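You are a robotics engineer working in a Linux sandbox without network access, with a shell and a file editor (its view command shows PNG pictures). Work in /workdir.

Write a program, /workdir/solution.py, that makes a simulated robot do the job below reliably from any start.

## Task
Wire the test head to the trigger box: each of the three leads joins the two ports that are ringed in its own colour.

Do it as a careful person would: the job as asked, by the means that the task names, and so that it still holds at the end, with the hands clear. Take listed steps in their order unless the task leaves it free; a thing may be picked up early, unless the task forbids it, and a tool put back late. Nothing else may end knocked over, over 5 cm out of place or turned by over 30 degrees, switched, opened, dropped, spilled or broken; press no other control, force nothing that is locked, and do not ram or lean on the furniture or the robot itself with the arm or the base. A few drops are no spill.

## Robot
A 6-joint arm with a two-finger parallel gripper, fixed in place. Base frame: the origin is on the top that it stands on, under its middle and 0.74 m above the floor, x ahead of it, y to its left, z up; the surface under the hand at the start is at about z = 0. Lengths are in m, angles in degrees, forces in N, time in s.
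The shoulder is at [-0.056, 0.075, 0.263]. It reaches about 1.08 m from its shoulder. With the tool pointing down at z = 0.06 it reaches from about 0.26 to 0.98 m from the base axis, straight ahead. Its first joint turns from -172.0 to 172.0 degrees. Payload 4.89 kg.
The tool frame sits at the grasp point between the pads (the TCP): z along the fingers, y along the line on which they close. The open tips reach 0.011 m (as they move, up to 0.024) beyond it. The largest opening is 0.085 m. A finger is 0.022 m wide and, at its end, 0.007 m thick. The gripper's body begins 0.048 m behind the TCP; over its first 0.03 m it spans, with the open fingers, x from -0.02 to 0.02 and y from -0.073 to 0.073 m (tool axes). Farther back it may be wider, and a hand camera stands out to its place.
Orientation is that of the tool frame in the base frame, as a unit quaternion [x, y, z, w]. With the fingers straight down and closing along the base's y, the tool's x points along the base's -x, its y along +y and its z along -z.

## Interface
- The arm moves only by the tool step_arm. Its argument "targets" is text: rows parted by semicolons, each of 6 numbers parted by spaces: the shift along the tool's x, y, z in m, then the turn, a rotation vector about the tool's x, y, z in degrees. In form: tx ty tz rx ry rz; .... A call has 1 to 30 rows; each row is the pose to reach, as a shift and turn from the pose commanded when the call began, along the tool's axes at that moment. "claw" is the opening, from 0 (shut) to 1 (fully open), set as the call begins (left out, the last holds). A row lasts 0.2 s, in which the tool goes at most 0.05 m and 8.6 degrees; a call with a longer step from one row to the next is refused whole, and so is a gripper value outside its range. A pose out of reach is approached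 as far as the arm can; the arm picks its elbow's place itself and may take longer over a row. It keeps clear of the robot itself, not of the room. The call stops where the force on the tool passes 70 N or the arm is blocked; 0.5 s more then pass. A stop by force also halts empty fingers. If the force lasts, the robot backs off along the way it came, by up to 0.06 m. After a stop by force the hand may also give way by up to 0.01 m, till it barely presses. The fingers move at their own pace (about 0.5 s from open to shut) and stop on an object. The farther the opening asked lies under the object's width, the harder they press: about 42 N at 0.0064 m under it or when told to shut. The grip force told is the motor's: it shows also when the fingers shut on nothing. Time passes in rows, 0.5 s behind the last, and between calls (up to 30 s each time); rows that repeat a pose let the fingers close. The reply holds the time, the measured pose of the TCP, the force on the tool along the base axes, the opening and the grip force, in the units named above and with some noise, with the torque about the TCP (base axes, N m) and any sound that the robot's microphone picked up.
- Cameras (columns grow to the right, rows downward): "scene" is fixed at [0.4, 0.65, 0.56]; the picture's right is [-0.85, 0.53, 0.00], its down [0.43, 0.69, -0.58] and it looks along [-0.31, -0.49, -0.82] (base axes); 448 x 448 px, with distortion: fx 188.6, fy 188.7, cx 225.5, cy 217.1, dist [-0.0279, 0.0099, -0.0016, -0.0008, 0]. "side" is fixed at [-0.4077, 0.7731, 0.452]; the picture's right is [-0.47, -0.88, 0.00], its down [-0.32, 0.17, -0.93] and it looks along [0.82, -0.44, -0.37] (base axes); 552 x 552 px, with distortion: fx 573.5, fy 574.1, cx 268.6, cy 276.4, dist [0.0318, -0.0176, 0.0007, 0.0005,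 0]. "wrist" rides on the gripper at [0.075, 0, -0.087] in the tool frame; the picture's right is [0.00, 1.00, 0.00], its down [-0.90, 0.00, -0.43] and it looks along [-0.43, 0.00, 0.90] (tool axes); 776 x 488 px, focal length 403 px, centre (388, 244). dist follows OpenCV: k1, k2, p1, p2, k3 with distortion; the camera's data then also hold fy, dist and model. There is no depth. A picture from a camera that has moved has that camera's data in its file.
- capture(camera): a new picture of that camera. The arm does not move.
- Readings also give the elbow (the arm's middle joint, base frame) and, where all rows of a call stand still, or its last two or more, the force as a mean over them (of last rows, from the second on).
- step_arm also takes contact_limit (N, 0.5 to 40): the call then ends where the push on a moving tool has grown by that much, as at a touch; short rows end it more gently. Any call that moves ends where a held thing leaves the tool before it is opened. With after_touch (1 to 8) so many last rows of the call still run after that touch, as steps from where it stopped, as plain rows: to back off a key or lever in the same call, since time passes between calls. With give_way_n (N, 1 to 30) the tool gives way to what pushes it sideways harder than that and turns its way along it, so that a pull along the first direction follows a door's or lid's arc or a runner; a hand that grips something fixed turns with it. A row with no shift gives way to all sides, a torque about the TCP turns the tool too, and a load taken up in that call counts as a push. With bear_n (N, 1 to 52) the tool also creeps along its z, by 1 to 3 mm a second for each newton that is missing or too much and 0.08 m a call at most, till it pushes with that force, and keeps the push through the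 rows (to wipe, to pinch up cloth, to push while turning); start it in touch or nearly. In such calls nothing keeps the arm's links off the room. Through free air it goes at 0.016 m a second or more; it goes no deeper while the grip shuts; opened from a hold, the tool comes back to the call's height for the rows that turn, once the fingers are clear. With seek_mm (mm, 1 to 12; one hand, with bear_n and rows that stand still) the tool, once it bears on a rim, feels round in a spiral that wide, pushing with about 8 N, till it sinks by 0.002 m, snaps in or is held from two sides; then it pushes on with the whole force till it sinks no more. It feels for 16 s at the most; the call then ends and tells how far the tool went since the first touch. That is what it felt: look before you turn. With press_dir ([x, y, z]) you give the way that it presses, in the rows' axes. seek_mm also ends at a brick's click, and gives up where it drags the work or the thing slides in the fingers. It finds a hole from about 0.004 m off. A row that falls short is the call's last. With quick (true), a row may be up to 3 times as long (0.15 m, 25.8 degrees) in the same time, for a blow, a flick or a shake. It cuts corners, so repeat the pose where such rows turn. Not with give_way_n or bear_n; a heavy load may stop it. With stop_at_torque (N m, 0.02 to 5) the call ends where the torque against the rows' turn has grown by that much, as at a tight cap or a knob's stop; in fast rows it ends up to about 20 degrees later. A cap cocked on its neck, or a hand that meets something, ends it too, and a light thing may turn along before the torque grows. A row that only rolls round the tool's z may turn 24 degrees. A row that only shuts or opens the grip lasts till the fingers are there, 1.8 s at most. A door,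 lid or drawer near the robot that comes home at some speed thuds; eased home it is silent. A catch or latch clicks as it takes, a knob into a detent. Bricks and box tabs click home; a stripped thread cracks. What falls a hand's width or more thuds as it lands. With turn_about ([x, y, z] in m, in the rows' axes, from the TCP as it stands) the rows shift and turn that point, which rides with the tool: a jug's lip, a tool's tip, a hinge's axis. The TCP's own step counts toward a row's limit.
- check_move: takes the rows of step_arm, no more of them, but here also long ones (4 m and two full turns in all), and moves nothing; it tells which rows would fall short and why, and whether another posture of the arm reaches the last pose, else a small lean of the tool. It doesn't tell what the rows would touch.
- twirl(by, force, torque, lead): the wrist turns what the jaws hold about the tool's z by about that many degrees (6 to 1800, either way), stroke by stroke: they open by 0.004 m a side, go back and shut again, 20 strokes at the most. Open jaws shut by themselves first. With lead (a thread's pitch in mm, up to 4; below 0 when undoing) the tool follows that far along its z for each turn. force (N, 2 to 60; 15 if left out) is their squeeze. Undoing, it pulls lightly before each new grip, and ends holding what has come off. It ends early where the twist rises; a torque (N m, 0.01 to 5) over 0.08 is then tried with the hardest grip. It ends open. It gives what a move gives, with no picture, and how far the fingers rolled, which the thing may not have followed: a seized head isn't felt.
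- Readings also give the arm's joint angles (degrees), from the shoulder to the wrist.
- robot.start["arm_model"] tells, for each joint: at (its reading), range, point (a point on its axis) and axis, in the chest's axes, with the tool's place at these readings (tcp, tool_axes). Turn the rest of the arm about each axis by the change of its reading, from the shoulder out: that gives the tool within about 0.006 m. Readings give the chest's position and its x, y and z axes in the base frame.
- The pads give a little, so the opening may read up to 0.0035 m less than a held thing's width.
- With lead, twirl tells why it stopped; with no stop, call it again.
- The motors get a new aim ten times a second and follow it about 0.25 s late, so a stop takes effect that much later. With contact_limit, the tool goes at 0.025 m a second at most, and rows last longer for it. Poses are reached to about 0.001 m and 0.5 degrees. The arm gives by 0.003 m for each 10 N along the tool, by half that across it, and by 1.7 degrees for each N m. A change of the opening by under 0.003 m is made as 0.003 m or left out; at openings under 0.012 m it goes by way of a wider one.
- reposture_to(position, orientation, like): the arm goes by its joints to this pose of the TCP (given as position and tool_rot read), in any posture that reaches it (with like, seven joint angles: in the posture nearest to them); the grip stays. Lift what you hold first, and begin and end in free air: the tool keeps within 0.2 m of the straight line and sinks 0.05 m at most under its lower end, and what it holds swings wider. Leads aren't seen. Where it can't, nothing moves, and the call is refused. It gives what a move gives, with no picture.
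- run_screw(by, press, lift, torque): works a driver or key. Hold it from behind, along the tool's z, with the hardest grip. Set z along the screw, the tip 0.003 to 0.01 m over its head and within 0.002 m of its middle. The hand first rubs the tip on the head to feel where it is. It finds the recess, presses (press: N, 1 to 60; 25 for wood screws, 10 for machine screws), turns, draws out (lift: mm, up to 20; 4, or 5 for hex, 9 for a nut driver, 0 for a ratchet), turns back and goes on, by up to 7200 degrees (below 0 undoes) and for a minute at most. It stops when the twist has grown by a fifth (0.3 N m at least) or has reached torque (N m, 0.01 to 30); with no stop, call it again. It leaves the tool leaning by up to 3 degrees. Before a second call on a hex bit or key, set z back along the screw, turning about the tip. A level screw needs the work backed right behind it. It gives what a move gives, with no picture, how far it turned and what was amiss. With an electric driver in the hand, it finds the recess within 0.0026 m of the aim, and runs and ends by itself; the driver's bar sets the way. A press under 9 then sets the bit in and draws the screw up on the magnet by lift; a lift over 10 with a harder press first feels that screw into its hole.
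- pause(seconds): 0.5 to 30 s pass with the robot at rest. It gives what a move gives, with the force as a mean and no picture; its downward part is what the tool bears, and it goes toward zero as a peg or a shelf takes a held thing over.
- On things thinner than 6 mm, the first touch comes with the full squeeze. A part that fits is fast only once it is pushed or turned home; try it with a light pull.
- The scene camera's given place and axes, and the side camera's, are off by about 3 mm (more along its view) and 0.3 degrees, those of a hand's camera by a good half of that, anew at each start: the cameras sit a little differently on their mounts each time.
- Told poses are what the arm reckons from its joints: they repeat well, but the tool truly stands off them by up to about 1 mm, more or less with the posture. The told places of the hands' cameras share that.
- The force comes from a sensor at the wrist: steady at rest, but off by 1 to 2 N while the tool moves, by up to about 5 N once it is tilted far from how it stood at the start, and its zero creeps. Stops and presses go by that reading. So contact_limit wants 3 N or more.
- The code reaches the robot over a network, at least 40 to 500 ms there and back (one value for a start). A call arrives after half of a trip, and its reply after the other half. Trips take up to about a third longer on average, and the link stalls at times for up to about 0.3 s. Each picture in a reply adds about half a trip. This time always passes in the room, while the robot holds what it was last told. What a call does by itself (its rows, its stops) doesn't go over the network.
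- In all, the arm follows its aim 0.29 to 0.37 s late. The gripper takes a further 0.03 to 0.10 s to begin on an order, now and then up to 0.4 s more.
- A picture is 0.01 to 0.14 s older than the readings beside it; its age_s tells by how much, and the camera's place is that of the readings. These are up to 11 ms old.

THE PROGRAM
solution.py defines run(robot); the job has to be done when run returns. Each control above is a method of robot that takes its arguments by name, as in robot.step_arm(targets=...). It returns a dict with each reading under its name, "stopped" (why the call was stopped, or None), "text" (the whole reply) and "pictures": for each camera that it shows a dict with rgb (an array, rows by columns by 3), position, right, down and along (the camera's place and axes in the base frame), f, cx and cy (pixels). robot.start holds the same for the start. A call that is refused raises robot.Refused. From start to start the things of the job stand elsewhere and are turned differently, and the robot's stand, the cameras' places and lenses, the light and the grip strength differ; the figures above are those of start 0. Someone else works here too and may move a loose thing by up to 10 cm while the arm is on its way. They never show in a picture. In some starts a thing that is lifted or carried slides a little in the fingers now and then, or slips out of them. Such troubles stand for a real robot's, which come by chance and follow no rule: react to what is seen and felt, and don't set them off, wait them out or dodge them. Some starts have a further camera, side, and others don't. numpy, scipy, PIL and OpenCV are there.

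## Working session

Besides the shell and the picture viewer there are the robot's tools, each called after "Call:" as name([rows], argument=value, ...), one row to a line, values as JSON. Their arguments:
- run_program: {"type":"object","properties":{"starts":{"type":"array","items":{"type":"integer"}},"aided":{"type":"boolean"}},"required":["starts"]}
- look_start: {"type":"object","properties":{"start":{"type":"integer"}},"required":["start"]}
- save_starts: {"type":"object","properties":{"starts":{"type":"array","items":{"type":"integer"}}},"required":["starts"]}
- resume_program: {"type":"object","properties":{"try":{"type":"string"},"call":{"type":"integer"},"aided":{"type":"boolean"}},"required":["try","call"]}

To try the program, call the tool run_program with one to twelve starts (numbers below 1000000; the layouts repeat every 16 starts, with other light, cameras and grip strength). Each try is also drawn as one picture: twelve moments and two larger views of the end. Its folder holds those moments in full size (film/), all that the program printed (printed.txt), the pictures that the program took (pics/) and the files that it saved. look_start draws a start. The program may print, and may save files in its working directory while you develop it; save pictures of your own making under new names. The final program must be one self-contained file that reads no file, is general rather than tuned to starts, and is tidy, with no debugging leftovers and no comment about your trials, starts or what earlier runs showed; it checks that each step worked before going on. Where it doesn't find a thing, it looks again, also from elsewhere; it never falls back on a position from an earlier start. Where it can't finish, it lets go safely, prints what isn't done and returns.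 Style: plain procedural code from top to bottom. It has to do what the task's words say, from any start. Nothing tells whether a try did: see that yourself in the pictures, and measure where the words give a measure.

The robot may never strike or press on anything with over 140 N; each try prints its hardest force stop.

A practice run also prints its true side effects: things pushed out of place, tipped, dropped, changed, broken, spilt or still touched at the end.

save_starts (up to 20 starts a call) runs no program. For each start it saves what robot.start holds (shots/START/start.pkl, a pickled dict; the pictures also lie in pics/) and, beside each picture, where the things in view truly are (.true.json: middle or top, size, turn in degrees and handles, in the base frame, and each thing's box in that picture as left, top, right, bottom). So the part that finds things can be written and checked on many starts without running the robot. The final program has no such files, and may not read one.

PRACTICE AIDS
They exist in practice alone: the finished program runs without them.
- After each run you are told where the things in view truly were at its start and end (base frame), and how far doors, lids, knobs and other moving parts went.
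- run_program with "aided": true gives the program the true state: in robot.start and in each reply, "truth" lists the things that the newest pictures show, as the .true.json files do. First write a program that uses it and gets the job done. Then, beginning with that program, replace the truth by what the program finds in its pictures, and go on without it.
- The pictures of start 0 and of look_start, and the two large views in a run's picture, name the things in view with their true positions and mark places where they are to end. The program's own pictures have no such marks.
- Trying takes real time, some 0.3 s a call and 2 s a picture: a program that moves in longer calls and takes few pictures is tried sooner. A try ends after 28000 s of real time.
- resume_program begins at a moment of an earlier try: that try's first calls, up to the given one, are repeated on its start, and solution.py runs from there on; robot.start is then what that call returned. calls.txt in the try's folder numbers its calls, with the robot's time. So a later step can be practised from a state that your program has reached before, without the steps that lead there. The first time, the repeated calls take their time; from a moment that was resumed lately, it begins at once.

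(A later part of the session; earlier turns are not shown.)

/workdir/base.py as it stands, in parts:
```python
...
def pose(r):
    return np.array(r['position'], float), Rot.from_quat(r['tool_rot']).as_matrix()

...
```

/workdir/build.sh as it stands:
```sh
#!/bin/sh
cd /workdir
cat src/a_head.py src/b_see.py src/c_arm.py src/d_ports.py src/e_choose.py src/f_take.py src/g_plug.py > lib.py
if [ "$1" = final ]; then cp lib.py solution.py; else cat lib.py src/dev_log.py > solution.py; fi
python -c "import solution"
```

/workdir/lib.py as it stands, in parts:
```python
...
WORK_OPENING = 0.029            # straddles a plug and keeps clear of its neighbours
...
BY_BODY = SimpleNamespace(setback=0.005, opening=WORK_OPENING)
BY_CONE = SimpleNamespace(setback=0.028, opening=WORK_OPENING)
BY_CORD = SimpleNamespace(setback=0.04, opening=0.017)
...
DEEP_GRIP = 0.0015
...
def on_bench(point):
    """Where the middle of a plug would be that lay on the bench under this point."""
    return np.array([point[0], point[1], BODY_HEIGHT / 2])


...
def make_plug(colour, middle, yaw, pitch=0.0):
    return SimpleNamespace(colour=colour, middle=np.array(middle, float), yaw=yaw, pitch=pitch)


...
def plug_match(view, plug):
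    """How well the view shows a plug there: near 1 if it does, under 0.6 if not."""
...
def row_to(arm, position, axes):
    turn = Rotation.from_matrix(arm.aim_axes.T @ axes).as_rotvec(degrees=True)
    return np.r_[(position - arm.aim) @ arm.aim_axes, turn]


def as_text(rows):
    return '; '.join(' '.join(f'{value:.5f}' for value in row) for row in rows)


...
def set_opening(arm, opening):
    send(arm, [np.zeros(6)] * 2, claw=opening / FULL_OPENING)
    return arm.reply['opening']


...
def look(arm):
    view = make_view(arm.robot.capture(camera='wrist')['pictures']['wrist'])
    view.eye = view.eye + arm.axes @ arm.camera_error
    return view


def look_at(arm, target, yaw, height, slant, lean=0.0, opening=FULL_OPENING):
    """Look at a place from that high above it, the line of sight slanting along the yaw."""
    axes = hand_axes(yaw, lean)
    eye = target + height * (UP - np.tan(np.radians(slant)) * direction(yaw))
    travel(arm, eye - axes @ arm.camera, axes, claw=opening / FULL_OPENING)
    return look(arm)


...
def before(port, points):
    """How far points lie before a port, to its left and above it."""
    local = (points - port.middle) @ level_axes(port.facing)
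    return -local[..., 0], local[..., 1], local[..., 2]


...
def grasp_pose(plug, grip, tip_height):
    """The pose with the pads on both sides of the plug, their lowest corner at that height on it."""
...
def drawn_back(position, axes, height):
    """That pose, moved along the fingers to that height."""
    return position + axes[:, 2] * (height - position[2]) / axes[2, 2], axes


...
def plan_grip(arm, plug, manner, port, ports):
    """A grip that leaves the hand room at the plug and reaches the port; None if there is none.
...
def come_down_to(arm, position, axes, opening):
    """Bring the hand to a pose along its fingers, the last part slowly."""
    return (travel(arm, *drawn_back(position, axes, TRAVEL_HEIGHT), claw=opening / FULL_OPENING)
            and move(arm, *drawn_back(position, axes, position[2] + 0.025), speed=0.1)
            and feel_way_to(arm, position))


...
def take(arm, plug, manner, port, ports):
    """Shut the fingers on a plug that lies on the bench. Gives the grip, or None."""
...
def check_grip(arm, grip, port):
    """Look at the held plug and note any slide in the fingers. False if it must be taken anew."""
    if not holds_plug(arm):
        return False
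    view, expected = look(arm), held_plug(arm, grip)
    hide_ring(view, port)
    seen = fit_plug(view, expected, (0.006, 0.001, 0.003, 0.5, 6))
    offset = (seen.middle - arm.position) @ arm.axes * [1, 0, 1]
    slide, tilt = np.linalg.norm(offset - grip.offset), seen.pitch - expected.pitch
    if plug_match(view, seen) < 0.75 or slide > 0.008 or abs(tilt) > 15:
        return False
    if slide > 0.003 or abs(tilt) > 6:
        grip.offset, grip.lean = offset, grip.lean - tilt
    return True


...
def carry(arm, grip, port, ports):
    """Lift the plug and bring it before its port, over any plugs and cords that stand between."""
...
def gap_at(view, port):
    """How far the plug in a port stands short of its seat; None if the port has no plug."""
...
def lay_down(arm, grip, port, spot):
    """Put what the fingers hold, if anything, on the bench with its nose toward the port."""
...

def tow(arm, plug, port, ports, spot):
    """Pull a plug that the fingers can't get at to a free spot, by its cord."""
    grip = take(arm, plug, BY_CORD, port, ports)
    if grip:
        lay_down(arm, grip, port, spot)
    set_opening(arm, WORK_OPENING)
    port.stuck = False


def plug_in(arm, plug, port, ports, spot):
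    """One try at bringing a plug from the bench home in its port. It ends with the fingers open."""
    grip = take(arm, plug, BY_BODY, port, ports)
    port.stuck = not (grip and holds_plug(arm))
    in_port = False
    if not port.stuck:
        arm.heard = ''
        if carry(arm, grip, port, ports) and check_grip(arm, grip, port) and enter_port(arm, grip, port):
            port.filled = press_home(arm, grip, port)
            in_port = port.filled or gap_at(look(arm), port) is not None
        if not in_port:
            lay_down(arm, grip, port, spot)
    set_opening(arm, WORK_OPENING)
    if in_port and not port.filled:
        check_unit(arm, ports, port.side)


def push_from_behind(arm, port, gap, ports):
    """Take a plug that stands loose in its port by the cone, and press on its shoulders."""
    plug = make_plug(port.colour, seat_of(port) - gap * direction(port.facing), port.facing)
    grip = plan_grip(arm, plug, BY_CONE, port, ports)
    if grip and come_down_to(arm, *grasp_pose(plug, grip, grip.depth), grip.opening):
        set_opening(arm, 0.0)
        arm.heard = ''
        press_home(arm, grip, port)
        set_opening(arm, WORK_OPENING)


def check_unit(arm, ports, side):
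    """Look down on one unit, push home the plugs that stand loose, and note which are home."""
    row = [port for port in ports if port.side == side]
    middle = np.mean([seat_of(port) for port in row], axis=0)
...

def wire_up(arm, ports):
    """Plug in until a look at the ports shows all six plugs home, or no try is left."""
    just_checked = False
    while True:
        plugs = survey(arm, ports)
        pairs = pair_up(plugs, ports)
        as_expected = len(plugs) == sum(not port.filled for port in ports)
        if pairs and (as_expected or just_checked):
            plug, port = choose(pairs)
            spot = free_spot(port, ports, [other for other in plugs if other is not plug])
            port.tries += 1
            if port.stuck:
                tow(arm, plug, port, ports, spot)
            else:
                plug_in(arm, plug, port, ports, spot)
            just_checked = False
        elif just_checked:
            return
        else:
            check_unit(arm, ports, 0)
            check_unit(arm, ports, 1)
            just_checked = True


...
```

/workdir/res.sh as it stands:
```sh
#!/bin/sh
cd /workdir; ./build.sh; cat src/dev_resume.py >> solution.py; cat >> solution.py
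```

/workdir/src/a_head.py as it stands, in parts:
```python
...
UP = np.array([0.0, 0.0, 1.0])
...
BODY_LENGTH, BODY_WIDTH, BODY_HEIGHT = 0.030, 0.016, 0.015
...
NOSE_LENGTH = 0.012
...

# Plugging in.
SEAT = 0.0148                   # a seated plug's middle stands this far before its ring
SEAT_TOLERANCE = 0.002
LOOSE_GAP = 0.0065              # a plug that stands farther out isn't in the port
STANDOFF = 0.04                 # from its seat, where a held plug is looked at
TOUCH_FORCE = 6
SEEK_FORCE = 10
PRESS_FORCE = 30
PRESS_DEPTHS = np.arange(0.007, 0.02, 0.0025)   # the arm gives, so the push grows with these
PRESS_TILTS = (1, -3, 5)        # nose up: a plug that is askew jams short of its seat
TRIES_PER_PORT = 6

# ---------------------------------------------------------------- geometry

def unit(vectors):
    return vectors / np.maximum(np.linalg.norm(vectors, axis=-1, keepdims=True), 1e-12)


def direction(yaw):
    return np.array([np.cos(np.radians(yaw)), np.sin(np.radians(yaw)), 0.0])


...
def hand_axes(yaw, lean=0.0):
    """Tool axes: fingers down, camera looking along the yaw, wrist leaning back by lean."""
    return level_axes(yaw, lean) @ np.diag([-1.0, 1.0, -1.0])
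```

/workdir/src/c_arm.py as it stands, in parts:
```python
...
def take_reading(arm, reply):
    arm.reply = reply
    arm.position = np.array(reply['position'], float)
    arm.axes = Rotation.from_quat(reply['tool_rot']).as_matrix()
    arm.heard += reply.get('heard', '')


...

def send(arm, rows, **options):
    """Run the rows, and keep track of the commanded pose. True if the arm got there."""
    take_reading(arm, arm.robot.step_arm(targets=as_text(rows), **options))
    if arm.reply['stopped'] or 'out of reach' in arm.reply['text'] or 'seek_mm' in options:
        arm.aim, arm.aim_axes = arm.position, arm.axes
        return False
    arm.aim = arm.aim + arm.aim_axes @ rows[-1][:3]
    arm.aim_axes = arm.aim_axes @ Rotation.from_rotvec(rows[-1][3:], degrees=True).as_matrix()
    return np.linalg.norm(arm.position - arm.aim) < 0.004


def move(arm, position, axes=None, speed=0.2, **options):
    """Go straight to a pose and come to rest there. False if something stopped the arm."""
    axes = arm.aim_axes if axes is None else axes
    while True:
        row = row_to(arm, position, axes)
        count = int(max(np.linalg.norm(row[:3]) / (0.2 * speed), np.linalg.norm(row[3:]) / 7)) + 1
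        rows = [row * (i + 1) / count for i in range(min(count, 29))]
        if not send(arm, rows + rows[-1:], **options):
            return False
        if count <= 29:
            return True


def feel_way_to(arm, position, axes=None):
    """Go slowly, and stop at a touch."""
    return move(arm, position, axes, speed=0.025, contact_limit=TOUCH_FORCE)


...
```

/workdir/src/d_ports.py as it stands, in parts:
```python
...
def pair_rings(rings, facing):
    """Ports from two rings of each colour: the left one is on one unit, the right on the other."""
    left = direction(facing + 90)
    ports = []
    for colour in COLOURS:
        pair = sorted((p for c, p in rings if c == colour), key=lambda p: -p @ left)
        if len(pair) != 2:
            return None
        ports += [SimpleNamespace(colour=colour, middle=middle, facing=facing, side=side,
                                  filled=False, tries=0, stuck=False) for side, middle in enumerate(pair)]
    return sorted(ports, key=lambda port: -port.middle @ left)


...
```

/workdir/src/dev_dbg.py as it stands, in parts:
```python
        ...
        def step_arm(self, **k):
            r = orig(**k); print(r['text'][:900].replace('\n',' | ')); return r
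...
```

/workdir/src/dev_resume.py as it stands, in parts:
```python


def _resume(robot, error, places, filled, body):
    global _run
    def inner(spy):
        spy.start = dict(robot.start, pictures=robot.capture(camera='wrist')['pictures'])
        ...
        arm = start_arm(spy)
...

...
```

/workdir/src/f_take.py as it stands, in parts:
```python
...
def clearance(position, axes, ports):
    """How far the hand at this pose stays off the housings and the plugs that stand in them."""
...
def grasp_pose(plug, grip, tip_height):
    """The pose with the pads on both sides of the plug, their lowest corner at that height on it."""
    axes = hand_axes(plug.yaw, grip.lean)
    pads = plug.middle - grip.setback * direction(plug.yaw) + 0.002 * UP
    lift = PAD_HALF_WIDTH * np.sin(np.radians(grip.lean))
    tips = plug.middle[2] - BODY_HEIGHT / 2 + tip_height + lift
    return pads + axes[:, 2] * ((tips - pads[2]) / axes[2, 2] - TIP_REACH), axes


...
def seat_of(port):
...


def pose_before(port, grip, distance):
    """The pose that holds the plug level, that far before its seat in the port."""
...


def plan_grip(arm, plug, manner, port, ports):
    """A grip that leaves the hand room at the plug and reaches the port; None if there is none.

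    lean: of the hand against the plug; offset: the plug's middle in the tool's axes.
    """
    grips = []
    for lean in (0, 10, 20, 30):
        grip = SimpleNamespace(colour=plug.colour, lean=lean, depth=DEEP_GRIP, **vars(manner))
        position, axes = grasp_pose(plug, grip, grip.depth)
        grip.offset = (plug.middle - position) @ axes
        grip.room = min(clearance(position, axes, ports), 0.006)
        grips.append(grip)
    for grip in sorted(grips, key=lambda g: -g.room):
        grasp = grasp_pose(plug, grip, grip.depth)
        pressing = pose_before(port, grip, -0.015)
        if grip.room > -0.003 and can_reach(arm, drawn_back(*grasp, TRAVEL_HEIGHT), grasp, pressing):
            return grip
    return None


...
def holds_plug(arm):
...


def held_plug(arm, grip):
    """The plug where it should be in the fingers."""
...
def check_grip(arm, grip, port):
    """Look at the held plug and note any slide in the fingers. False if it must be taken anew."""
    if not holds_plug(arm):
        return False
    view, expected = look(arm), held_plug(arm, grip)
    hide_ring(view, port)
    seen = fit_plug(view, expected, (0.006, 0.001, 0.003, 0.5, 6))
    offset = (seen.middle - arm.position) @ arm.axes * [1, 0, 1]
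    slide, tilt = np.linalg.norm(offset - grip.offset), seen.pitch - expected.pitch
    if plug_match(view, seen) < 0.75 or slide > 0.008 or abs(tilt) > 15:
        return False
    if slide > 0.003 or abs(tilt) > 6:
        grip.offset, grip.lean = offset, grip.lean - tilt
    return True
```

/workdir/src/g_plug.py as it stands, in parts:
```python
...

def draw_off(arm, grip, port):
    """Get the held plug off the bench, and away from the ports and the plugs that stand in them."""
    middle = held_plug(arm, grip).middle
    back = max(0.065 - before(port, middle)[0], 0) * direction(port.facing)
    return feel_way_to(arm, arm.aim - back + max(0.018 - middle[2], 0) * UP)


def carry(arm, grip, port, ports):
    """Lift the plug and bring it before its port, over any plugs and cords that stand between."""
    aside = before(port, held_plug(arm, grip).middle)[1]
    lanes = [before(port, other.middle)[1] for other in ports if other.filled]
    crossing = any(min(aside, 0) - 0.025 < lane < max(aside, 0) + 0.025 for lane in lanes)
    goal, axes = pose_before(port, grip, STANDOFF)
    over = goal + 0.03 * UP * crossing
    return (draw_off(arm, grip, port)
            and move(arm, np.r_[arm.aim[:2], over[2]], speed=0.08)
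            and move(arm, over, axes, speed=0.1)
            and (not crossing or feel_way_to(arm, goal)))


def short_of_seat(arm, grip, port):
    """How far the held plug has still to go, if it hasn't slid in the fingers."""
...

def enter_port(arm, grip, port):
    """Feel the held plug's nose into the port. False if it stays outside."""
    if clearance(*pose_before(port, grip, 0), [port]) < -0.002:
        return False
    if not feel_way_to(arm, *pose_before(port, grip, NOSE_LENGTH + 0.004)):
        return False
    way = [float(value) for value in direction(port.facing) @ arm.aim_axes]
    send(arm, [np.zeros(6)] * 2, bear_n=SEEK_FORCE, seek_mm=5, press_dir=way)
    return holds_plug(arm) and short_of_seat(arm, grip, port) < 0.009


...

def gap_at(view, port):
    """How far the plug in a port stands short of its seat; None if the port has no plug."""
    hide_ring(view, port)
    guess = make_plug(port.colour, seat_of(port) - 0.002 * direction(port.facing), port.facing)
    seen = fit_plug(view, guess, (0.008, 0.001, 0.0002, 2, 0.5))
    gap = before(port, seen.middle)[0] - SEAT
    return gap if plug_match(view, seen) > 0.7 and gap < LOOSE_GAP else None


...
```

```bash
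cd /workdir; cat > odd.sh <<'EOF'
#!/bin/sh
for d in "$@"; do echo "== $d"; grep -v "sank$" $d/printed.txt | grep "False\|None\|step_arm\|check_move\|push_\|lay_down\|tow\|Not done" | grep -v "way_in None\|gap_at" | sed 's/ r=[0-9]*//; s/(1 is at the shoulder)//; s/; no clear posture.*//' | cut -c1-210; done
EOF
chmod +x odd.sh; ./odd.sh runs/019_start60 runs/019_start48 runs/019_start37 runs/019_start36 runs/019_start45 runs/019_start33 runs/019_start38
```

```text
== runs/019_start60
#4 t=8     step_arm position: [0.8937, -0.3883, 0.1349] | wrist_force: [-0.3, 0.3, 0.0] | opening: 0.0851 | out of reach, approached as far as the arm can: row 9 (row 9: joint 3 at its end ; short by 0.004 m an
#56 t=78     check_move would fall short: row 3 (row 3: joint 3 at its end ; short by 0.019 m and 2.0 degrees
#149 t=218 press_home False off [ 2.8  1.1 -5.8] rot [ 0.  -5.  -0.1] F [-0.8, 0.2, 1.6] -8.2/1 -7.8/17 -5.9/19 -5.6/26 -4.0/28 -1.6/29 2.4/25 2.1/-1 -6.4/-0 -0.6/3 0.8/5 3.1/6 4.0/10 5.1/15 5.8/20 5.5/-2 0.2/-
#151 t=219     step_arm position: [0.7352, -0.4279, 0.0683] | wrist_force: [-0.5, 0.9, 1.0] | opening: 0.0161 | stopped in row 2: touch
#154 t=225 lay_down None
== runs/019_start48
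== runs/019_start37
== runs/019_start36
#176 t=292 take None
#196 t=324 lay_down None
#197 t=326 tow None
== runs/019_start45
== runs/019_start33
#4 t=10     step_arm position: [0.8925, -0.3918, 0.1343] | wrist_force: [0.0, -0.2, 0.8] | opening: 0.0853 | out of reach, approached as far as the arm can: row 12 (row 12: joint 3 at its end ; short by 0.018 m
#102 t=159     check_move would fall short: row 3 (row 3: joint 3 at its end ; short by 0.02 m and 0.0 degrees
== runs/019_start38
#98 t=182     step_arm position: [0.8123, -0.4263, 0.0743] | wrist_force: [0.5, 8.3, 1.6] | opening: 0.016 | went: [-0.0017, -0.0041, 0.0011]
#110 t=199     check_move would fall short: row 3 (row 3: joint 3 at its end ; short by 0.023 m and 3.0 degrees
#114 t=205 take None
#126 t=222 take None
#127 t=224 tow None
#186 t=324     check_move would fall short: row 3 (row 3: joint 3 at its end ; short by 0.023 m and 3.0 degrees
```

```bash
cd /workdir; grep -A12 "^#13[0-9] .*choose\|^#12[89] .*choose" runs/019_start60/printed.txt | cut -c1-420 | head -24;  grep -B8 -A3 "^#98 t" runs/019_start38/printed.txt | cut -c1-250 | tail -9; grep -h "in hand" runs/019_*/printed.txt | sed 's/.*in hand//; s/pic.*open//; s/expected//' | awk '{print}' | cut -c1-120
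```

```text
#92 t=154 r=346 take grip(lean 0 offset [-5.3  0.  23.2] depth 0.006)
#95 t=160 r=367 carry True
#96 t=160 r=374 in hand [ 1.8 -1.1 -1.8] pitch -0.4 match 0.98 pic 23 open (0.016, 34.8) expected  | err [ 0.7 -0.4 -0.1] yaw -0.1 tilt 90
#96 t=160 r=374 check_grip True
#98 t=182 r=449     step_arm position: [0.8123, -0.4263, 0.0743] | wrist_force: [0.5, 8.3, 1.6] | opening: 0.016 | went: [-0.0017, -0.0041, 0.0011]
#98 t=182 r=449 enter_port True off [-4.3  0.5  0.9] rot [3.1 2.9 1.4] F [0.5, 8.3, 1.6]
#101 t=186 r=463 press_home True off [-0.1  1.6 -0.5] rot [-0.3 -0.8 -0.3] F [1.2, 10.1, 1.0] -4.0/10 0.1/18s 0.0/10
#106 t=194 r=484 survey g[ 855.1 -382.5]260,0.97 y[ 568.3 -364.3]289,0.94 r[ 477.4 -345.7]274,0.96
#106 t=194 r=484 choose <green [ 855.1 -382.5    7.5] 260 | err [ 0.4 -2.  -0.5] yaw 1.3 tilt 90> [green0]
 [ 1.5  0.1 -0.9] pitch -0.3 match 0.98  (0.0161, 32.9)   | err [-1.9 -0.6 -0.7] yaw 0.2 tilt 91
 [-0.3  0.4  1.2] pitch -5.3 match 0.97  (0.0161, 32.3)   | err [-1.1  0.1  0.1] yaw -0.8 tilt 90
 [ 0.8 -0.  -0.3] pitch -2.8 match 0.97  (0.0161, 32.7)   | err [-0.5 -0.3 -0.4] yaw -0.0 tilt 87
 [ 0.9  0.4 -0.5] pitch -2.7 match 0.98  (0.0161, 32.5)   | err [-2.2 -0.4 -0.4] yaw 0.0 tilt 90
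 [ 1.5  0.1 -1.7] pitch -1.5 match 0.97  (0.0161, 32.6)   | err [-2.2 -0.1 -0.1] yaw -1.0 tilt 90
 [ 1.4  0.1 -1. ] pitch -1.7 match 0.97  (0.0161, 32.8)   | err [-1.6  0.1 -0.3] yaw 1.0 tilt 91
 [ 1.3  1.6 -0.6] pitch 0.4 match 0.97  (0.016, 40.7)   | err [-0.9  0.3 -0.5] yaw 0.0 tilt 90
 [ 1.1  1.3 -0.8] pitch 0.6 match 0.97  (0.016, 40.7)   | err [-0.2 -0.1 -0.2] yaw 0.1 tilt 91
 [ 1.   1.5 -1.7] pitch 0.7 match 0.97  (0.016, 41.0)   | err [-0.4  0.1 -0.4] yaw 0.0 tilt 90
 [ 0.9  1.7 -0.9] pitch 0.6 match 0.98  (0.016, 41.0)   | err [-0.4 -0.   0. ] yaw 0.1 tilt 90
 [ 0.8  1.6 -0.9] pitch 1.3 match 0.95  (0.016, 40.8)   | err [-0.4 -0.5 -0.2] yaw 0.1 tilt 90
 [1.2 1.7 0.4] pitch -1.0 match 0.97  (0.016, 41.3)   | err [-0.3 -0.2 -0.6] yaw 0.1 tilt 90
 [ 2.2  1.4 -2.7] pitch 1.0 match 0.95  (0.016, 31.7)   | err [-1.9  0.5  0.2] yaw -0.2 tilt 90
 [ 0.8  1.7 -0.1] pitch -6.4 match 0.96  (0.016, 32.0)   | err [-2.7  0.8  0.2] yaw -0.8 tilt 89
 [ 2.4  1.8 -3.3] pitch 0.3 match 0.86  (0.016, 31.6)   | err [-2.1  0.3 -0.4] yaw -0.2 tilt 91
 [ 2.3  1.5 -0.8] pitch -3.5 match 0.97  (0.016, 32.1)   | err [-3.7  0.8  0.2] yaw 0.0 tilt 90
 [ 2.2  1.5 -3.5] pitch 1.7 match 0.88  (0.016, 31.6)   | err [-1.4  0.3 -0.5] yaw -0.8 tilt 90
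 [ 0.8  1.7 -0.7] pitch -3.2 match 0.97  (0.016, 32.2)   | err [-2.4  0.4 -0.5] yaw -0.0 tilt 90
 [ 0.8 -1.2 -0.4] pitch -3.1 match 0.97  (0.016, 34.7)   | err [ 0.6 -0.5 -0.1] yaw -0.2 tilt 90
 [ 1.5 -1.2 -1.5] pitch -1.2 match 0.96  (0.016, 34.5)   | err [ 0.3 -0.6 -0. ] yaw 0.2 tilt 90
 [ 1.8 -1.1 -1.8] pitch -0.4 match 0.98  (0.016, 34.8)   | err [ 0.7 -0.4 -0.1] yaw -0.1 tilt 90
 [ 1.1 -1.2 -0.8] pitch -2.3 match 0.92  (0.016, 34.5)   | err [ 0.3 -0.1 -0.3] yaw -0.6 tilt 90
 [ 2.  -1.1 -2.2] pitch 1.6 match 0.96  (0.016, 35.0)   | err [ 0.3 -0.5 -0.4] yaw -0.0 tilt 90
 [ 0.1 -1.3  0.3] pitch -1.1 match 0.98  (0.016, 34.2)   | err [ 1.1 -0.5  0.2] yaw 0.6 tilt 90
 [ 1.4  0.1 -2.2] pitch 3.0 match 0.96  (0.0161, 42.9)   | err [-1.2  0.5  0.1] yaw 0.1 tilt 90
 [ 1.5  0.3 -0.8] pitch 1.4 match 0.98  (0.0161, 42.4)   | err [-0.8  0.4 -0.3] yaw 0.1 tilt 90
 [ 0.3 -1.6 -0.1] pitch 0.2 match 0.98  (0.0161, 37.8)   | err [ 0.3 -0.5 -0. ] yaw -0.1 tilt 90
 [ 1.5 -1.7 -2.1] pitch 3.2 match 0.91  (0.0161, 38.0)   | err [ 0.1 -0.1 -0.1] yaw 0.0 tilt 91
 [ 1.9 -1.5 -1.8] pitch 1.3 match 0.96  (0.0161, 37.9)   | err [-0.3 -0.  -0.1] yaw -0.1 tilt 90
 [-0.2 -1.5 -0.4] pitch -1.6 match 0.95  (0.0161, 37.4)   | err [ 1.1  0.1 -0.6] yaw -0.1 tilt 87
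 [ 0.3 -1.3  0.5] pitch -1.3 match 0.98  (0.0161, 37.6)   | err [-0.1 -0.2 -0.1] yaw 0.1 tilt 90
 [ 2.4 -1.8 -2.2] pitch 3.1 match 0.95  (0.0161, 38.0)   | err [-1.5 -0.5  0.4] yaw 0.1 tilt 90
 [ 2.5  0.4 -2.8] pitch 3.2 match 0.96  (0.0161, 37.2)   | err [-1.1 -0.1 -0. ] yaw 0.0 tilt 90
 [ 1.6 -0.7 -1.3] pitch -2.0 match 0.98  (0.0161, 38.2)   | err [-1.6  0.8  0.1] yaw 0.5 tilt 90
 [ 1.5 -0.4 -1. ] pitch 0.9 match 0.96  (0.0161, 37.4)   | err [-0.   0.5 -0.3] yaw 0.1 tilt 90
 [ 2.3 -0.5 -2.3] pitch 1.6 match 0.97  (0.0161, 38.5)   | err [-1.2  0.3  0.3] yaw 0.1 tilt 90
 [ 2.2 -0.7 -2.2] pitch 0.0 match 0.97  (0.0161, 37.9)   | err [-0.2 -0.3  0.4] yaw -0.3 tilt 91
 [ 0.3 -0.2  0.5] pitch -1.3 match 0.98  (0.0161, 37.4)   | err [-0.   0.1 -0.7] yaw -0.1 tilt 90
 [-0.1 -0.3  0.4] pitch -1.1 match 0.99  (0.0161, 27.8)   | err [-0.7  0.3  0.1] yaw -0.2 tilt 92
 [ 0.5 -0.9 -0.1] pitch 0.4 match 0.96  (0.0161, 27.7)   | err [0.  0.2 0.3] yaw 0.0 tilt 90
 [ 0.2 -0.9 -1. ] pitch -0.6 match 0.97  (0.0161, 28.0)   | err [-0.2  0.3  0.7] yaw 0.1 tilt 90
 [ 0.1 -0.6  0.3] pitch 5.9 match 0.99  (0.0161, 27.6)   | err [ 1.1  0.1 -2.4] yaw -0.3 tilt 99
 [ 0.1 -0.9 -0.5] pitch -0.4 match 0.96  (0.0161, 28.0)   | err [-0.6 -0.2  0.3] yaw 0.4 tilt 90
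 [ 0.  -0.8 -0. ] pitch -1.2 match 0.98  (0.0161, 27.9)   | err [-0.8  0.2 -0.2] yaw -0.2 tilt 90
 [ 0.7 -0.6 -0.7] pitch 1.0 match 0.96  (0.0161, 27.7)   | err [-0.8  0.2  0.1] yaw 0.7 tilt 90
```

```bash
cd /workdir; grep "^#1[345][0-9] " runs/019_start60/printed.txt | cut -c1-480 | sed 's/ r=[0-9]*//'; grep -n "" runs/019_start60/printed.txt | grep "survey" | sed -n 4,6p | cut -c1-200; ls runs/019_start60/pics | grep wrist.png | sed -n 26,33p
```

```text
#149 t=218 press_home False off [ 2.8  1.1 -5.8] rot [ 0.  -5.  -0.1] F [-0.8, 0.2, 1.6] -8.2/1 -7.8/17 -5.9/19 -5.6/26 -4.0/28 -1.6/29 2.4/25 2.1/-1 -6.4/-0 -0.6/3 0.8/5 3.1/6 4.0/10 5.1/15 5.8/20 5.5/-2 0.2/-21 -5.1/8 -5.0/13 -2.9/15 -0.9/16 -0.6/24 0.3/28 0.0/0
#150 t=218 gap_at yellow0 None
#151 t=219     step_arm position: [0.7352, -0.4279, 0.0683] | wrist_force: [-0.5, 0.9, 1.0] | opening: 0.0161 | stopped in row 2: touch
#154 t=225 lay_down None
#159 t=231 survey y[ 544.8 -407. ]283,0.97 y[ 733.8 -359.7]271,0.97 r[ 495.3 -357.3]268,0.98
#159 t=231 choose <yellow [ 544.8 -407.     7.5] 283 | err [-0.1 -2.1 -0.5] yaw -1.8 tilt 90> [yellow1]
40:#106 t=157 r=454 survey y[ 725.  -271.7]308,0.97 y[ 545.5 -403.5]304,0.96 r[ 496.  -356.4]269,0.99
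55:#159 t=231 r=709 survey y[ 544.8 -407. ]283,0.97 y[ 733.8 -359.7]271,0.97 r[ 495.3 -357.3]268,0.98
67:#184 t=271 r=885 survey y[ 736.9 -359.3]263,0.97 r[ 495.1 -357.2]268,0.98
131_wrist.png
140_wrist.png
147_wrist.png
177_wrist.png
187_wrist.png
191_wrist.png
197_wrist.png
204_wrist.png
```

```bash
cd /workdir; sed -n 41,50p runs/019_start60/printed.txt | cut -c1-250 | sed 's/ r=[0-9]*//'; python t_z2.py 019_start60 "[0.735,-0.42,0.05]" 0.06 147 177; python -c "
import cv2; a=cv2.imread('v/a.png')[:, :1000]; cv2.imwrite('v/a.png',a)"
```

```text
#106 t=157 choose <yellow [ 725.  -271.7    7.5] 308 | err [-2.4 -1.5 -0.5] yaw -0.6 tilt 90> [yellow0]
#109 t=160 find_again <yellow [ 725.9 -272.     7.5] 309 | err [-1.6 -1.  -0.5] yaw -0.3 tilt 90>
#110 t=160 way_in [-1.7 -2.7  0. ]
#117 t=169 find_again <yellow [ 726.2 -272.4    7.5] 309 | err [-1.1 -1.  -0.5] yaw -0.3 tilt 90>
#119 t=173 take grip(lean 0 offset [-5.1 -0.  24. ] depth 0.006)
#122 t=178 carry True
#123 t=178 in hand [ 0.1 -0.6  0.3] pitch 5.9 match 0.99 pic 27 open (0.0161, 27.6) expected  | err [ 1.1  0.1 -2.4] yaw -0.3 tilt 99
#123 t=178 check_grip True
#125 t=188     step_arm position: [0.735, -0.4216, 0.0703] | wrist_force: [0.6, 2.0, -1.2] | opening: 0.0161 | went: [0.0006, -0.005, -0.004] | stopped in row 2: sank
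#125 t=188 enter_port True off [-7.1  0.8 -4.5] rot [ 0.1  1.5 -0.1] F [0.6, 2.0, -1.2]
```

View /workdir/v/a.png

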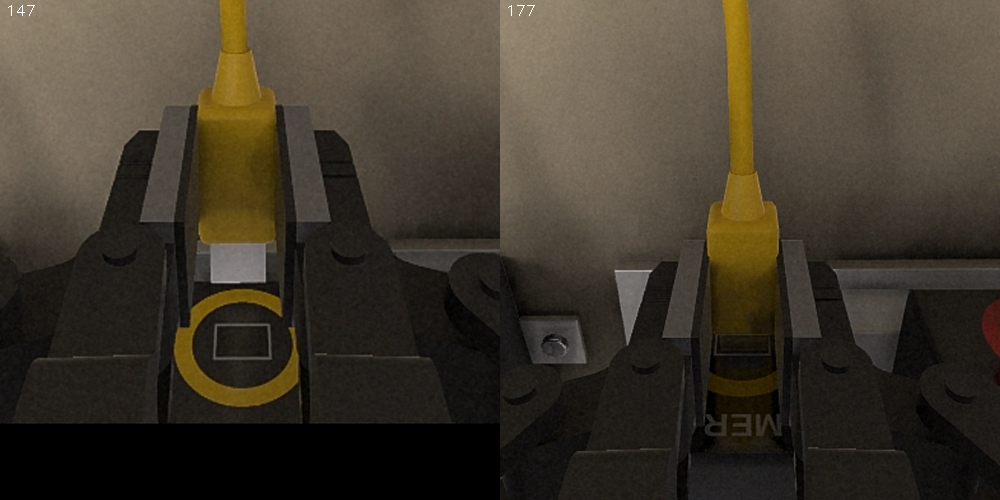

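```bash
cd /workdir; grep -h "press_home True" runs/019_*/printed.txt | sed 's/.*F \[[^]]*\]//' | awk '{m=0; for(i=1;i<NF-1;i++){split($i,a,"/"); if(a[2]+0>m)m=a[2]+0}; printf "%d ", m}'; echo; (cat <<'EOF'
def body(arm, ports):
    print(arm.position, arm.reply['joint angles'] if 'joint angles' in arm.reply else '')
    for xy in ((0.234, 0.226), (0.21, 0.2), (0.18, 0.17), (0.25, 0.15), (0.15, 0.25)):
        out = []
        for yaw in (0, 35, -35):
            plug = make_plug('red', on_bench(xy), yaw)
            s = ''
            for lean in (0, -10, -20, -30):
                grip = SimpleNamespace(lean=lean, **vars(BY_BODY))
                g = grasp_pose(plug, grip, DEEP_GRIP)
                t = getattr(arm.robot.start, 'x', None)
                r = _R.check_move(targets=as_text([row_to(arm, *drawn_back(*g, 0.13)), row_to(arm, *g)]))['text']
                s += 'Y' if 'short' not in r else '-'
            out.append(f'{yaw}:{s}')
        print(xy, out)
def run(robot):
    global _R
    _R = robot
    _resume(robot, [0.4, .9, 0], [398,695.3,50.2, 398.4,615,49.6, 398.2,535.2,50, 398.4,425.1,49.4, 398.7,370.3,49.5, 398.8,314.9,49.2], [0,0,0,0,0,0], body)
EOF
) | ./res.sh
```

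```text
0 2 20 16 1 18 0 1 15 14 2 1 1 31 15 1 14 15 16 16 10 15 0 14 0 9 1 1 16 20 1 20 22 1 1 16 15 16 2 15 1 2 1 1 
```

Call:
resume_program(try="019_start41", call=30, aided=true)

```text
start 41: the program ran to its end; ended at 44 s after 61 calls; force stops 0; side effects: none; picture: runs/020_start41/film.png
truly, at the start (base frame, m): red lead middle [0.096, 0.436, 0.003]; red plug middle [0.247, 0.636, 0.008], turned -92.0 degrees; red plug middle [0.234, 0.226, 0.008], turned -92.0 degrees; green lead middle [0.185, 0.407, 0.004]; green plug middle [0.299, 0.57, 0.008], turned -87.0 degrees; green plug middle [0.309, 0.253, 0.008], turned -88.0 degrees; yellow lead middle [0.255, 0.512, 0.003]; yellow plug middle [0.341, 0.626, 0.008], turned -88.0 degrees; yellow plug middle [0.35, 0.404, 0.008], turned -88.0 degrees
truly, at the end (base frame, m): red lead middle [0.096, 0.436, 0.003]; red plug middle [0.247, 0.636, 0.008], turned -92.0 degrees; red plug middle [0.234, 0.226, 0.008], turned -92.0 degrees; green lead middle [0.185, 0.407, 0.004]; green plug middle [0.299, 0.57, 0.008], turned -87.0 degrees; green plug middle [0.309, 0.253, 0.008], turned -88.0 degrees; yellow lead middle [0.255, 0.512, 0.003]; yellow plug middle [0.341, 0.626, 0.008], turned -88.0 degrees; yellow plug middle [0.35, 0.404, 0.008], turned -88.0 degrees; grating plate middle [0.303, 0.155, 0.009], turned -90.0 degrees; lens plate middle [0.228, 0.155, 0.009], turned -90.0 degrees; cracked filter middle [0.153, 0.155, 0.009], turned -90.0 degrees; rod thumb nut middle [0.303, 0.045, 0.008], turned 90.0 degrees; rod thumb nut middle [0.303, -0.015, 0.008], turned 90.0 degrees; projector leaflet middle [0.467, 0.015, 0.133], turned -90.0 degrees; new filter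 middle [0.158, -0.125, 0.009], turned -90.0 degrees
[0.3 0.2 0.1] [20.8, -8.2, 0.0, 150.9, 142.7, 89.9, 23.4]
(0.234, 0.226) ['0:-YYY', '35:-YYY', '-35:YYYY']
(0.21, 0.2) ['0:--YY', '35:-YYY', '-35:---Y']
(0.18, 0.17) ['0:---Y', '35:--YY', '-35:----']
(0.25, 0.15) ['0:--YY', '35:-YYY', '-35:--YY']
(0.15, 0.25) ['0:-YYY', '35:-YYY', '-35:----']
#0 t=0 r=771 end
```

```bash
cd /workdir; grep -H "press_home True" runs/019_*/printed.txt | grep "/[23][0-9] " | sed 's/runs.019_//; s/printed.txt//' | cut -c1-260; grep -h "enter_port" runs/019_*/printed.txt | sed 's/.*off \[//; s/\].*//' | awk '{printf "%s,%s ", $1, $3}'
```

```text
start33/:#123 t=200 r=528 press_home True off [ 0.2 -0.  -0.4] rot [ 0.1 -1.  -0.1] F [2.0, -1.4, -0.3] -6.3/-0 -4.6/15 -4.1/20 0.2/15s 0.0/-1
start37/:#79 t=104 r=291 press_home True off [-0.3 -1.4  0.6] rot [-0.   2.6  0.1] F [1.4, -1.5, -0.8] -6.7/0 -6.5/18 -6.2/24 -5.6/27 -3.8/31 -3.9/-1 -3.2/-5 -2.4/10 0.2/11s 0.0/-1
start45/:#133 t=174 r=497 press_home True off [ 1.5  1.8 -0.9] rot [ 0.  -0.8 -0.1] F [2.0, 0.8, -2.5] -6.1/0 -4.2/17 -3.6/20 0.3/18s 0.0/-2
start45/:#185 t=247 r=761 press_home True off [ 2.1  1.8 -2.3] rot [ 0.1 -1.2  0.2] F [0.8, 0.8, -0.7] -6.6/-0 -4.9/15 -3.9/20 0.3/14s 0.0/-1
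start48/:#55 t=70 r=178 press_home True off [ 1.6  0.6 -2.3] rot [-0.  -1.1 -0. ] F [3.1, -1.1, -5.3] -6.2/0 -4.5/16 -3.6/22 0.3/16s 0.0/-3
-6.,0.8 -5.4,1.1 -5.9,1. -5.9,0.6 -5.7,0.9 -5.3,1. -5.1,-0.3 -4.8,0.1 -4.6,0.2 -6.4,-0.2 -4.9,0.2 -5.4,-0.4 -4.2,-1.2 -6.,-0.1 -4.,-1.7 -8.1,1.2 -5.5,-1.3 -6.6,1.7 -4.9,0.2 -4.8,0.5 -4.3,0.9 -5.4,0.1 -4.6,0.8 -4.7,0.4 -5.1,0.2 -6.3,-0.6 -3.6,0.5 -4.8,-0.3 -4.9,0.7 -4.6,0.8 -3.9,0.6 -4.6,-0.7 -4.6,-0.9 -6.2,1.4 -5.2,0.5 -4.2,-1.3 -3.5,-1.6 -5.5,-0.1 -4.,0.6 -4.1,0.5 -4.1,0.4 -7.1,-4.5 -4.5,0.3 -4.3,0.3 -4.2,-0.2 
```

```bash
cd /workdir; python - <<'EOF'
def sub(f, a, b):
    s = open(f).read(); assert s.count(a) == 1, (f, a, s.count(a)); open(f, 'w').write(s.replace(a, b))
def between(f, a, b, new):
    s = open(f).read(); i = s.index(a); j = s.index(b, i); open(f, 'w').write(s[:i] + new + s[j:])

between('src/c_arm.py', 'def send(', 'def move(', '''def run_rows(arm, rows, **options):
    """Run the rows, and keep track of the commanded pose. False if they were cut short."""
    take_reading(arm, arm.robot.step_arm(targets=as_text(rows), **options))
    if arm.reply['stopped'] or 'out of reach' in arm.reply['text']:
        arm.aim, arm.aim_axes = arm.position, arm.axes
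        return False
    arm.aim = arm.aim + arm.aim_axes @ rows[-1][:3]
    arm.aim_axes = arm.aim_axes @ Rotation.from_rotvec(rows[-1][3:], degrees=True).as_matrix()
    return True


def send(arm, rows, **options):
    """Run rows through free air. If the arm ends up elsewhere, reckon on from where it is."""
    finished = run_rows(arm, rows, **options)
    miss = row_to(arm, arm.position, arm.axes)
    if np.linalg.norm(miss[:3]) > 0.003 or np.linalg.norm(miss[3:]) > 2:
        arm.aim, arm.aim_axes = arm.position, arm.axes
        return False
    return finished


''')

between('src/a_head.py', '# Plugging in.', '\n\n\n# ------', '''# Plugging in.
SEAT = 0.0148                   # a seated plug's middle stands this far before its ring
LOOSE_GAP = 0.0085              # a plug that stands farther out isn't in the port
STANDOFF = 0.04                 # from its seat, where a held plug is looked at
TOUCH_FORCE = 6
SEEK_FORCE = 10
PRESS_FORCE = 25
PRESS_STEPS = (0.007,) + (0.0025,) * 5      # the arm gives, so the push grows with each step
PRESS_TILTS = (1, -4, 6)        # nose up; a plug that is askew jams short of its seat
TRIES_PER_PORT = 8''')

sub('src/d_ports.py', 'filled=False, tries=0, stuck=False) for side, middle in enumerate(pair)]',
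    'filled=False, tries=0, misses=0)\n                  for side, middle in enumerate(pair)]')
sub('src/dev_resume.py', 'stuck=False', 'misses=0')
sub('src/f_take.py', 'np.sin(np.radians(grip.lean))', 'np.sin(np.radians(abs(grip.lean)))')
sub('src/f_take.py', 'for lean in (0, 10, 20, 30):', 'for lean in (0, 10, 20, 30, -10, -20, -30):')
between('src/f_take.py', '    offset = (seen.middle - arm.position)', '    return True', '''    slide = (seen.middle - expected.middle) @ arm.axes * [1, 0, 1]
    distance, tilt = np.linalg.norm(slide), seen.pitch - expected.pitch
    if plug_match(view, seen) < 0.75 or distance > 0.008 or abs(tilt) > 15:
        return False
    # Only what exceeds the doubt of the measurement counts.
    grip.offset = grip.offset + unit(slide) * max(distance - 0.002, 0)
    grip.lean -= np.sign(tilt) * max(abs(tilt) - 3, 0)
''')

f = 'src/g_plug.py'
between(f, 'def draw_off', 'def carry', '''def drawn_off(arm, grip, port):
    """Where the hand has the held plug off the bench, and clear of the ports and their plugs."""
    middle = held_plug(arm, grip).middle
    back = max(0.065 - before(port, middle)[0], 0) * direction(port.facing)
    return arm.aim - back + max(0.018 - middle[2], 0) * UP


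''')
sub(f, "return (draw_off(arm, grip, port)\n", "return (feel_way_to(arm, drawn_off(arm, grip, port))\n")
sub(f, "        draw_off(arm, grip, port)\n", "        move(arm, drawn_off(arm, grip, port), speed=0.025)\n")
between(f, 'def enter_port', 'def gap_at', '''def has_room(port, grip, tilt=0.0):
    """Whether the hand, tilted by that much, stays off the housing with the plug in its seat."""
    axes = hand_axes(port.facing, grip.lean + tilt)
    return clearance(seat_of(port) - axes @ grip.offset, axes, [port]) > -0.004


def enter_port(arm, grip, port):
    """Put the held plug's nose into the port, feeling for it if it meets the rim."""
    move(arm, *pose_before(port, grip, 0.002), speed=0.012, contact_limit=TOUCH_FORCE)
    if LOOSE_GAP < short_of_seat(arm, grip, port) < NOSE_LENGTH + 0.006:
        way = [float(value) for value in direction(port.facing) @ arm.aim_axes]
        send(arm, [np.zeros(6)] * 2, bear_n=SEEK_FORCE, seek_mm=5, press_dir=way)
        if not arm.reply['stopped']:
            return False
    return holds_plug(arm) and short_of_seat(arm, grip, port) < LOOSE_GAP


def press_home(arm, grip, port):
    """Press on the held plug, harder step by step; tilt it if it jams. True once it snaps in."""
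    ahead = direction(port.facing)
    nose = held_plug(arm, grip).middle + (BODY_LENGTH + NOSE_LENGTH) / 2 * (arm.axes @ nose_way(grip))
    for tilt in PRESS_TILTS:
        if 'snap' in arm.heard or not has_room(port, grip, tilt):
            continue
        axes = hand_axes(port.facing, grip.lean + tilt)
        run_rows(arm, [row_to(arm, nose + axes @ arm.axes.T @ (arm.position - nose), axes) * share
                       for share in (0.5, 1, 1)])
        for step in PRESS_STEPS:
            run_rows(arm, [row_to(arm, arm.aim + step * ahead, axes) * share for share in (0.5, 1, 1)])
            used_up = short_of_seat(arm, grip, port) < -0.006
            if 'snap' in arm.heard or used_up or -ahead @ arm.reply['wrist_force'] > PRESS_FORCE:
                break
        run_rows(arm, [row_to(arm, arm.aim + ahead * ((arm.position - arm.aim) @ ahead - 0.001), axes)] * 2)
        if used_up:
            break
    return 'snap' in arm.heard


''')
EOF
grep -n "LOOSE_GAP" src/*.py
```

```text
src/a_head.py:52:LOOSE_GAP = 0.0085              # a plug that stands farther out isn't in the port
src/g_plug.py:37:    if LOOSE_GAP < short_of_seat(arm, grip, port) < NOSE_LENGTH + 0.006:
src/g_plug.py:42:    return holds_plug(arm) and short_of_seat(arm, grip, port) < LOOSE_GAP
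src/g_plug.py:72:    return gap if plug_match(view, seen) > 0.7 and gap < LOOSE_GAP else None
```

```bash
cd /workdir; python - <<'EOF'
def sub(f, a, b):
    s = open(f).read(); assert s.count(a) == 1, (f, a, s.count(a)); open(f, 'w').write(s.replace(a, b))
def between(f, a, b, new):
    s = open(f).read(); i = s.index(a); j = s.index(b, i); open(f, 'w').write(s[:i] + new + s[j:])
f = 'src/g_plug.py'
sub(f, "pose_before(port, grip, 0.002), speed", "pose_before(port, grip, -0.003), speed")
between(f, 'def press_home', 'def gap_at', '''def nudge(arm, position, axes):
    """Command a pose close by, which the arm needn't reach if it bears on something."""
    row = row_to(arm, position, axes)
    run_rows(arm, [row / 2, row, row])


def press_home(arm, grip, port):
    """Press on the held plug, harder step by step; tilt it if it jams. True once it snaps in."""
    ahead = direction(port.facing)
    nose = held_plug(arm, grip).middle + (BODY_LENGTH + NOSE_LENGTH) / 2 * ahead

    def is_over():
        return 'snap' in arm.heard or short_of_seat(arm, grip, port) < -0.006

    for tilt in PRESS_TILTS:
        if is_over() or not has_room(port, grip, tilt):
            continue
        axes = hand_axes(port.facing, grip.lean + tilt)
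        nudge(arm, nose + axes @ arm.axes.T @ (arm.position - nose), axes)
        for step in PRESS_STEPS:
            nudge(arm, arm.aim + step * ahead, axes)
            if is_over() or -ahead @ arm.reply['wrist_force'] > PRESS_FORCE:
                break
        strain = (arm.aim - arm.position) @ ahead
        nudge(arm, arm.aim - strain * ahead, axes)
    return 'snap' in arm.heard


''')
between(f, 'def tow(', 'def wire_up', '''def tow(arm, plug, port, ports, spot):
    """Pull a plug that the fingers can't get at to a free spot, by its cord."""
    grip = take(arm, plug, BY_CORD, port, ports)
    if grip:
        lay_down(arm, grip, port, spot)
    set_opening(arm, WORK_OPENING)


def plug_in(arm, plug, port, ports, spot):
    """One try at bringing a plug from the bench home in its port. False if it couldn't be taken.

    A plug that is held badly, or that doesn't go in, is laid on the spot for the next try.
    """
    grip = take(arm, plug, BY_BODY, port, ports)
    taken, in_port = bool(grip) and holds_plug(arm), False
    arm.heard = ''
    if (taken and has_room(port, grip) and carry(arm, grip, port, ports)
            and check_grip(arm, grip, port) and has_room(port, grip) and enter_port(arm, grip, port)):
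        port.filled = press_home(arm, grip, port)
        in_port = port.filled or gap_at(look(arm), port) is not None
    if taken and not in_port:
        lay_down(arm, grip, port, spot)
    set_opening(arm, WORK_OPENING)
    if in_port and not port.filled:
        check_unit(arm, ports, port.side)
    return taken


def push_from_behind(arm, port, gap, ports):
    """Take a plug that stands loose in its port by the cone, and press on its shoulders."""
    plug = make_plug(port.colour, seat_of(port) - gap * direction(port.facing), port.facing)
    grip = plan_grip(arm, plug, BY_CONE, port, ports)
    if grip and come_down_to(arm, *grasp_pose(plug, grip, grip.depth), grip.opening):
        set_opening(arm, 0.0)
        arm.heard = ''
        port.filled = press_home(arm, grip, port)
        set_opening(arm, WORK_OPENING)


def check_unit(arm, ports, side):
    """Look down on one unit, push home the plugs that stand loose, and note which are home."""
    row = [port for port in ports if port.side == side]
    middle = np.mean([seat_of(port) for port in row], axis=0)
    for pushes_left in (2, 1, 0):
        view = look_at(arm, middle, row[0].facing, height=0.17, slant=15)
        loose = []
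        for port in row:
            gap = gap_at(view, port)
            port.filled = gap is not None and gap < (HEARD_HOME_GAP if port.filled else SEEN_HOME_GAP)
            if gap is not None and not port.filled:
                loose.append((port, gap))
        if not loose or not pushes_left:
            return
        for port, gap in loose:
            push_from_behind(arm, port, gap, ports)


''')
sub(f, '''            if port.stuck:
                tow(arm, plug, port, ports, spot)
            else:
                plug_in(arm, plug, port, ports, spot)
''', '''            if port.misses == 2:
                tow(arm, plug, port, ports, spot)
                port.misses = 0
            else:
                port.misses = 0 if plug_in(arm, plug, port, ports, spot) else port.misses + 1
''')
sub('src/a_head.py', "STANDOFF = 0.04 ", "HEARD_HOME_GAP = 0.003          # the most that a plug may seem to stand out after its snap\nSEEN_HOME_GAP = 0.0015          # the same, where no snap was heard\nSTANDOFF = 0.04 ")
EOF
./build.sh; awk 'length>105' lib.py
```

```text
(no output)
```

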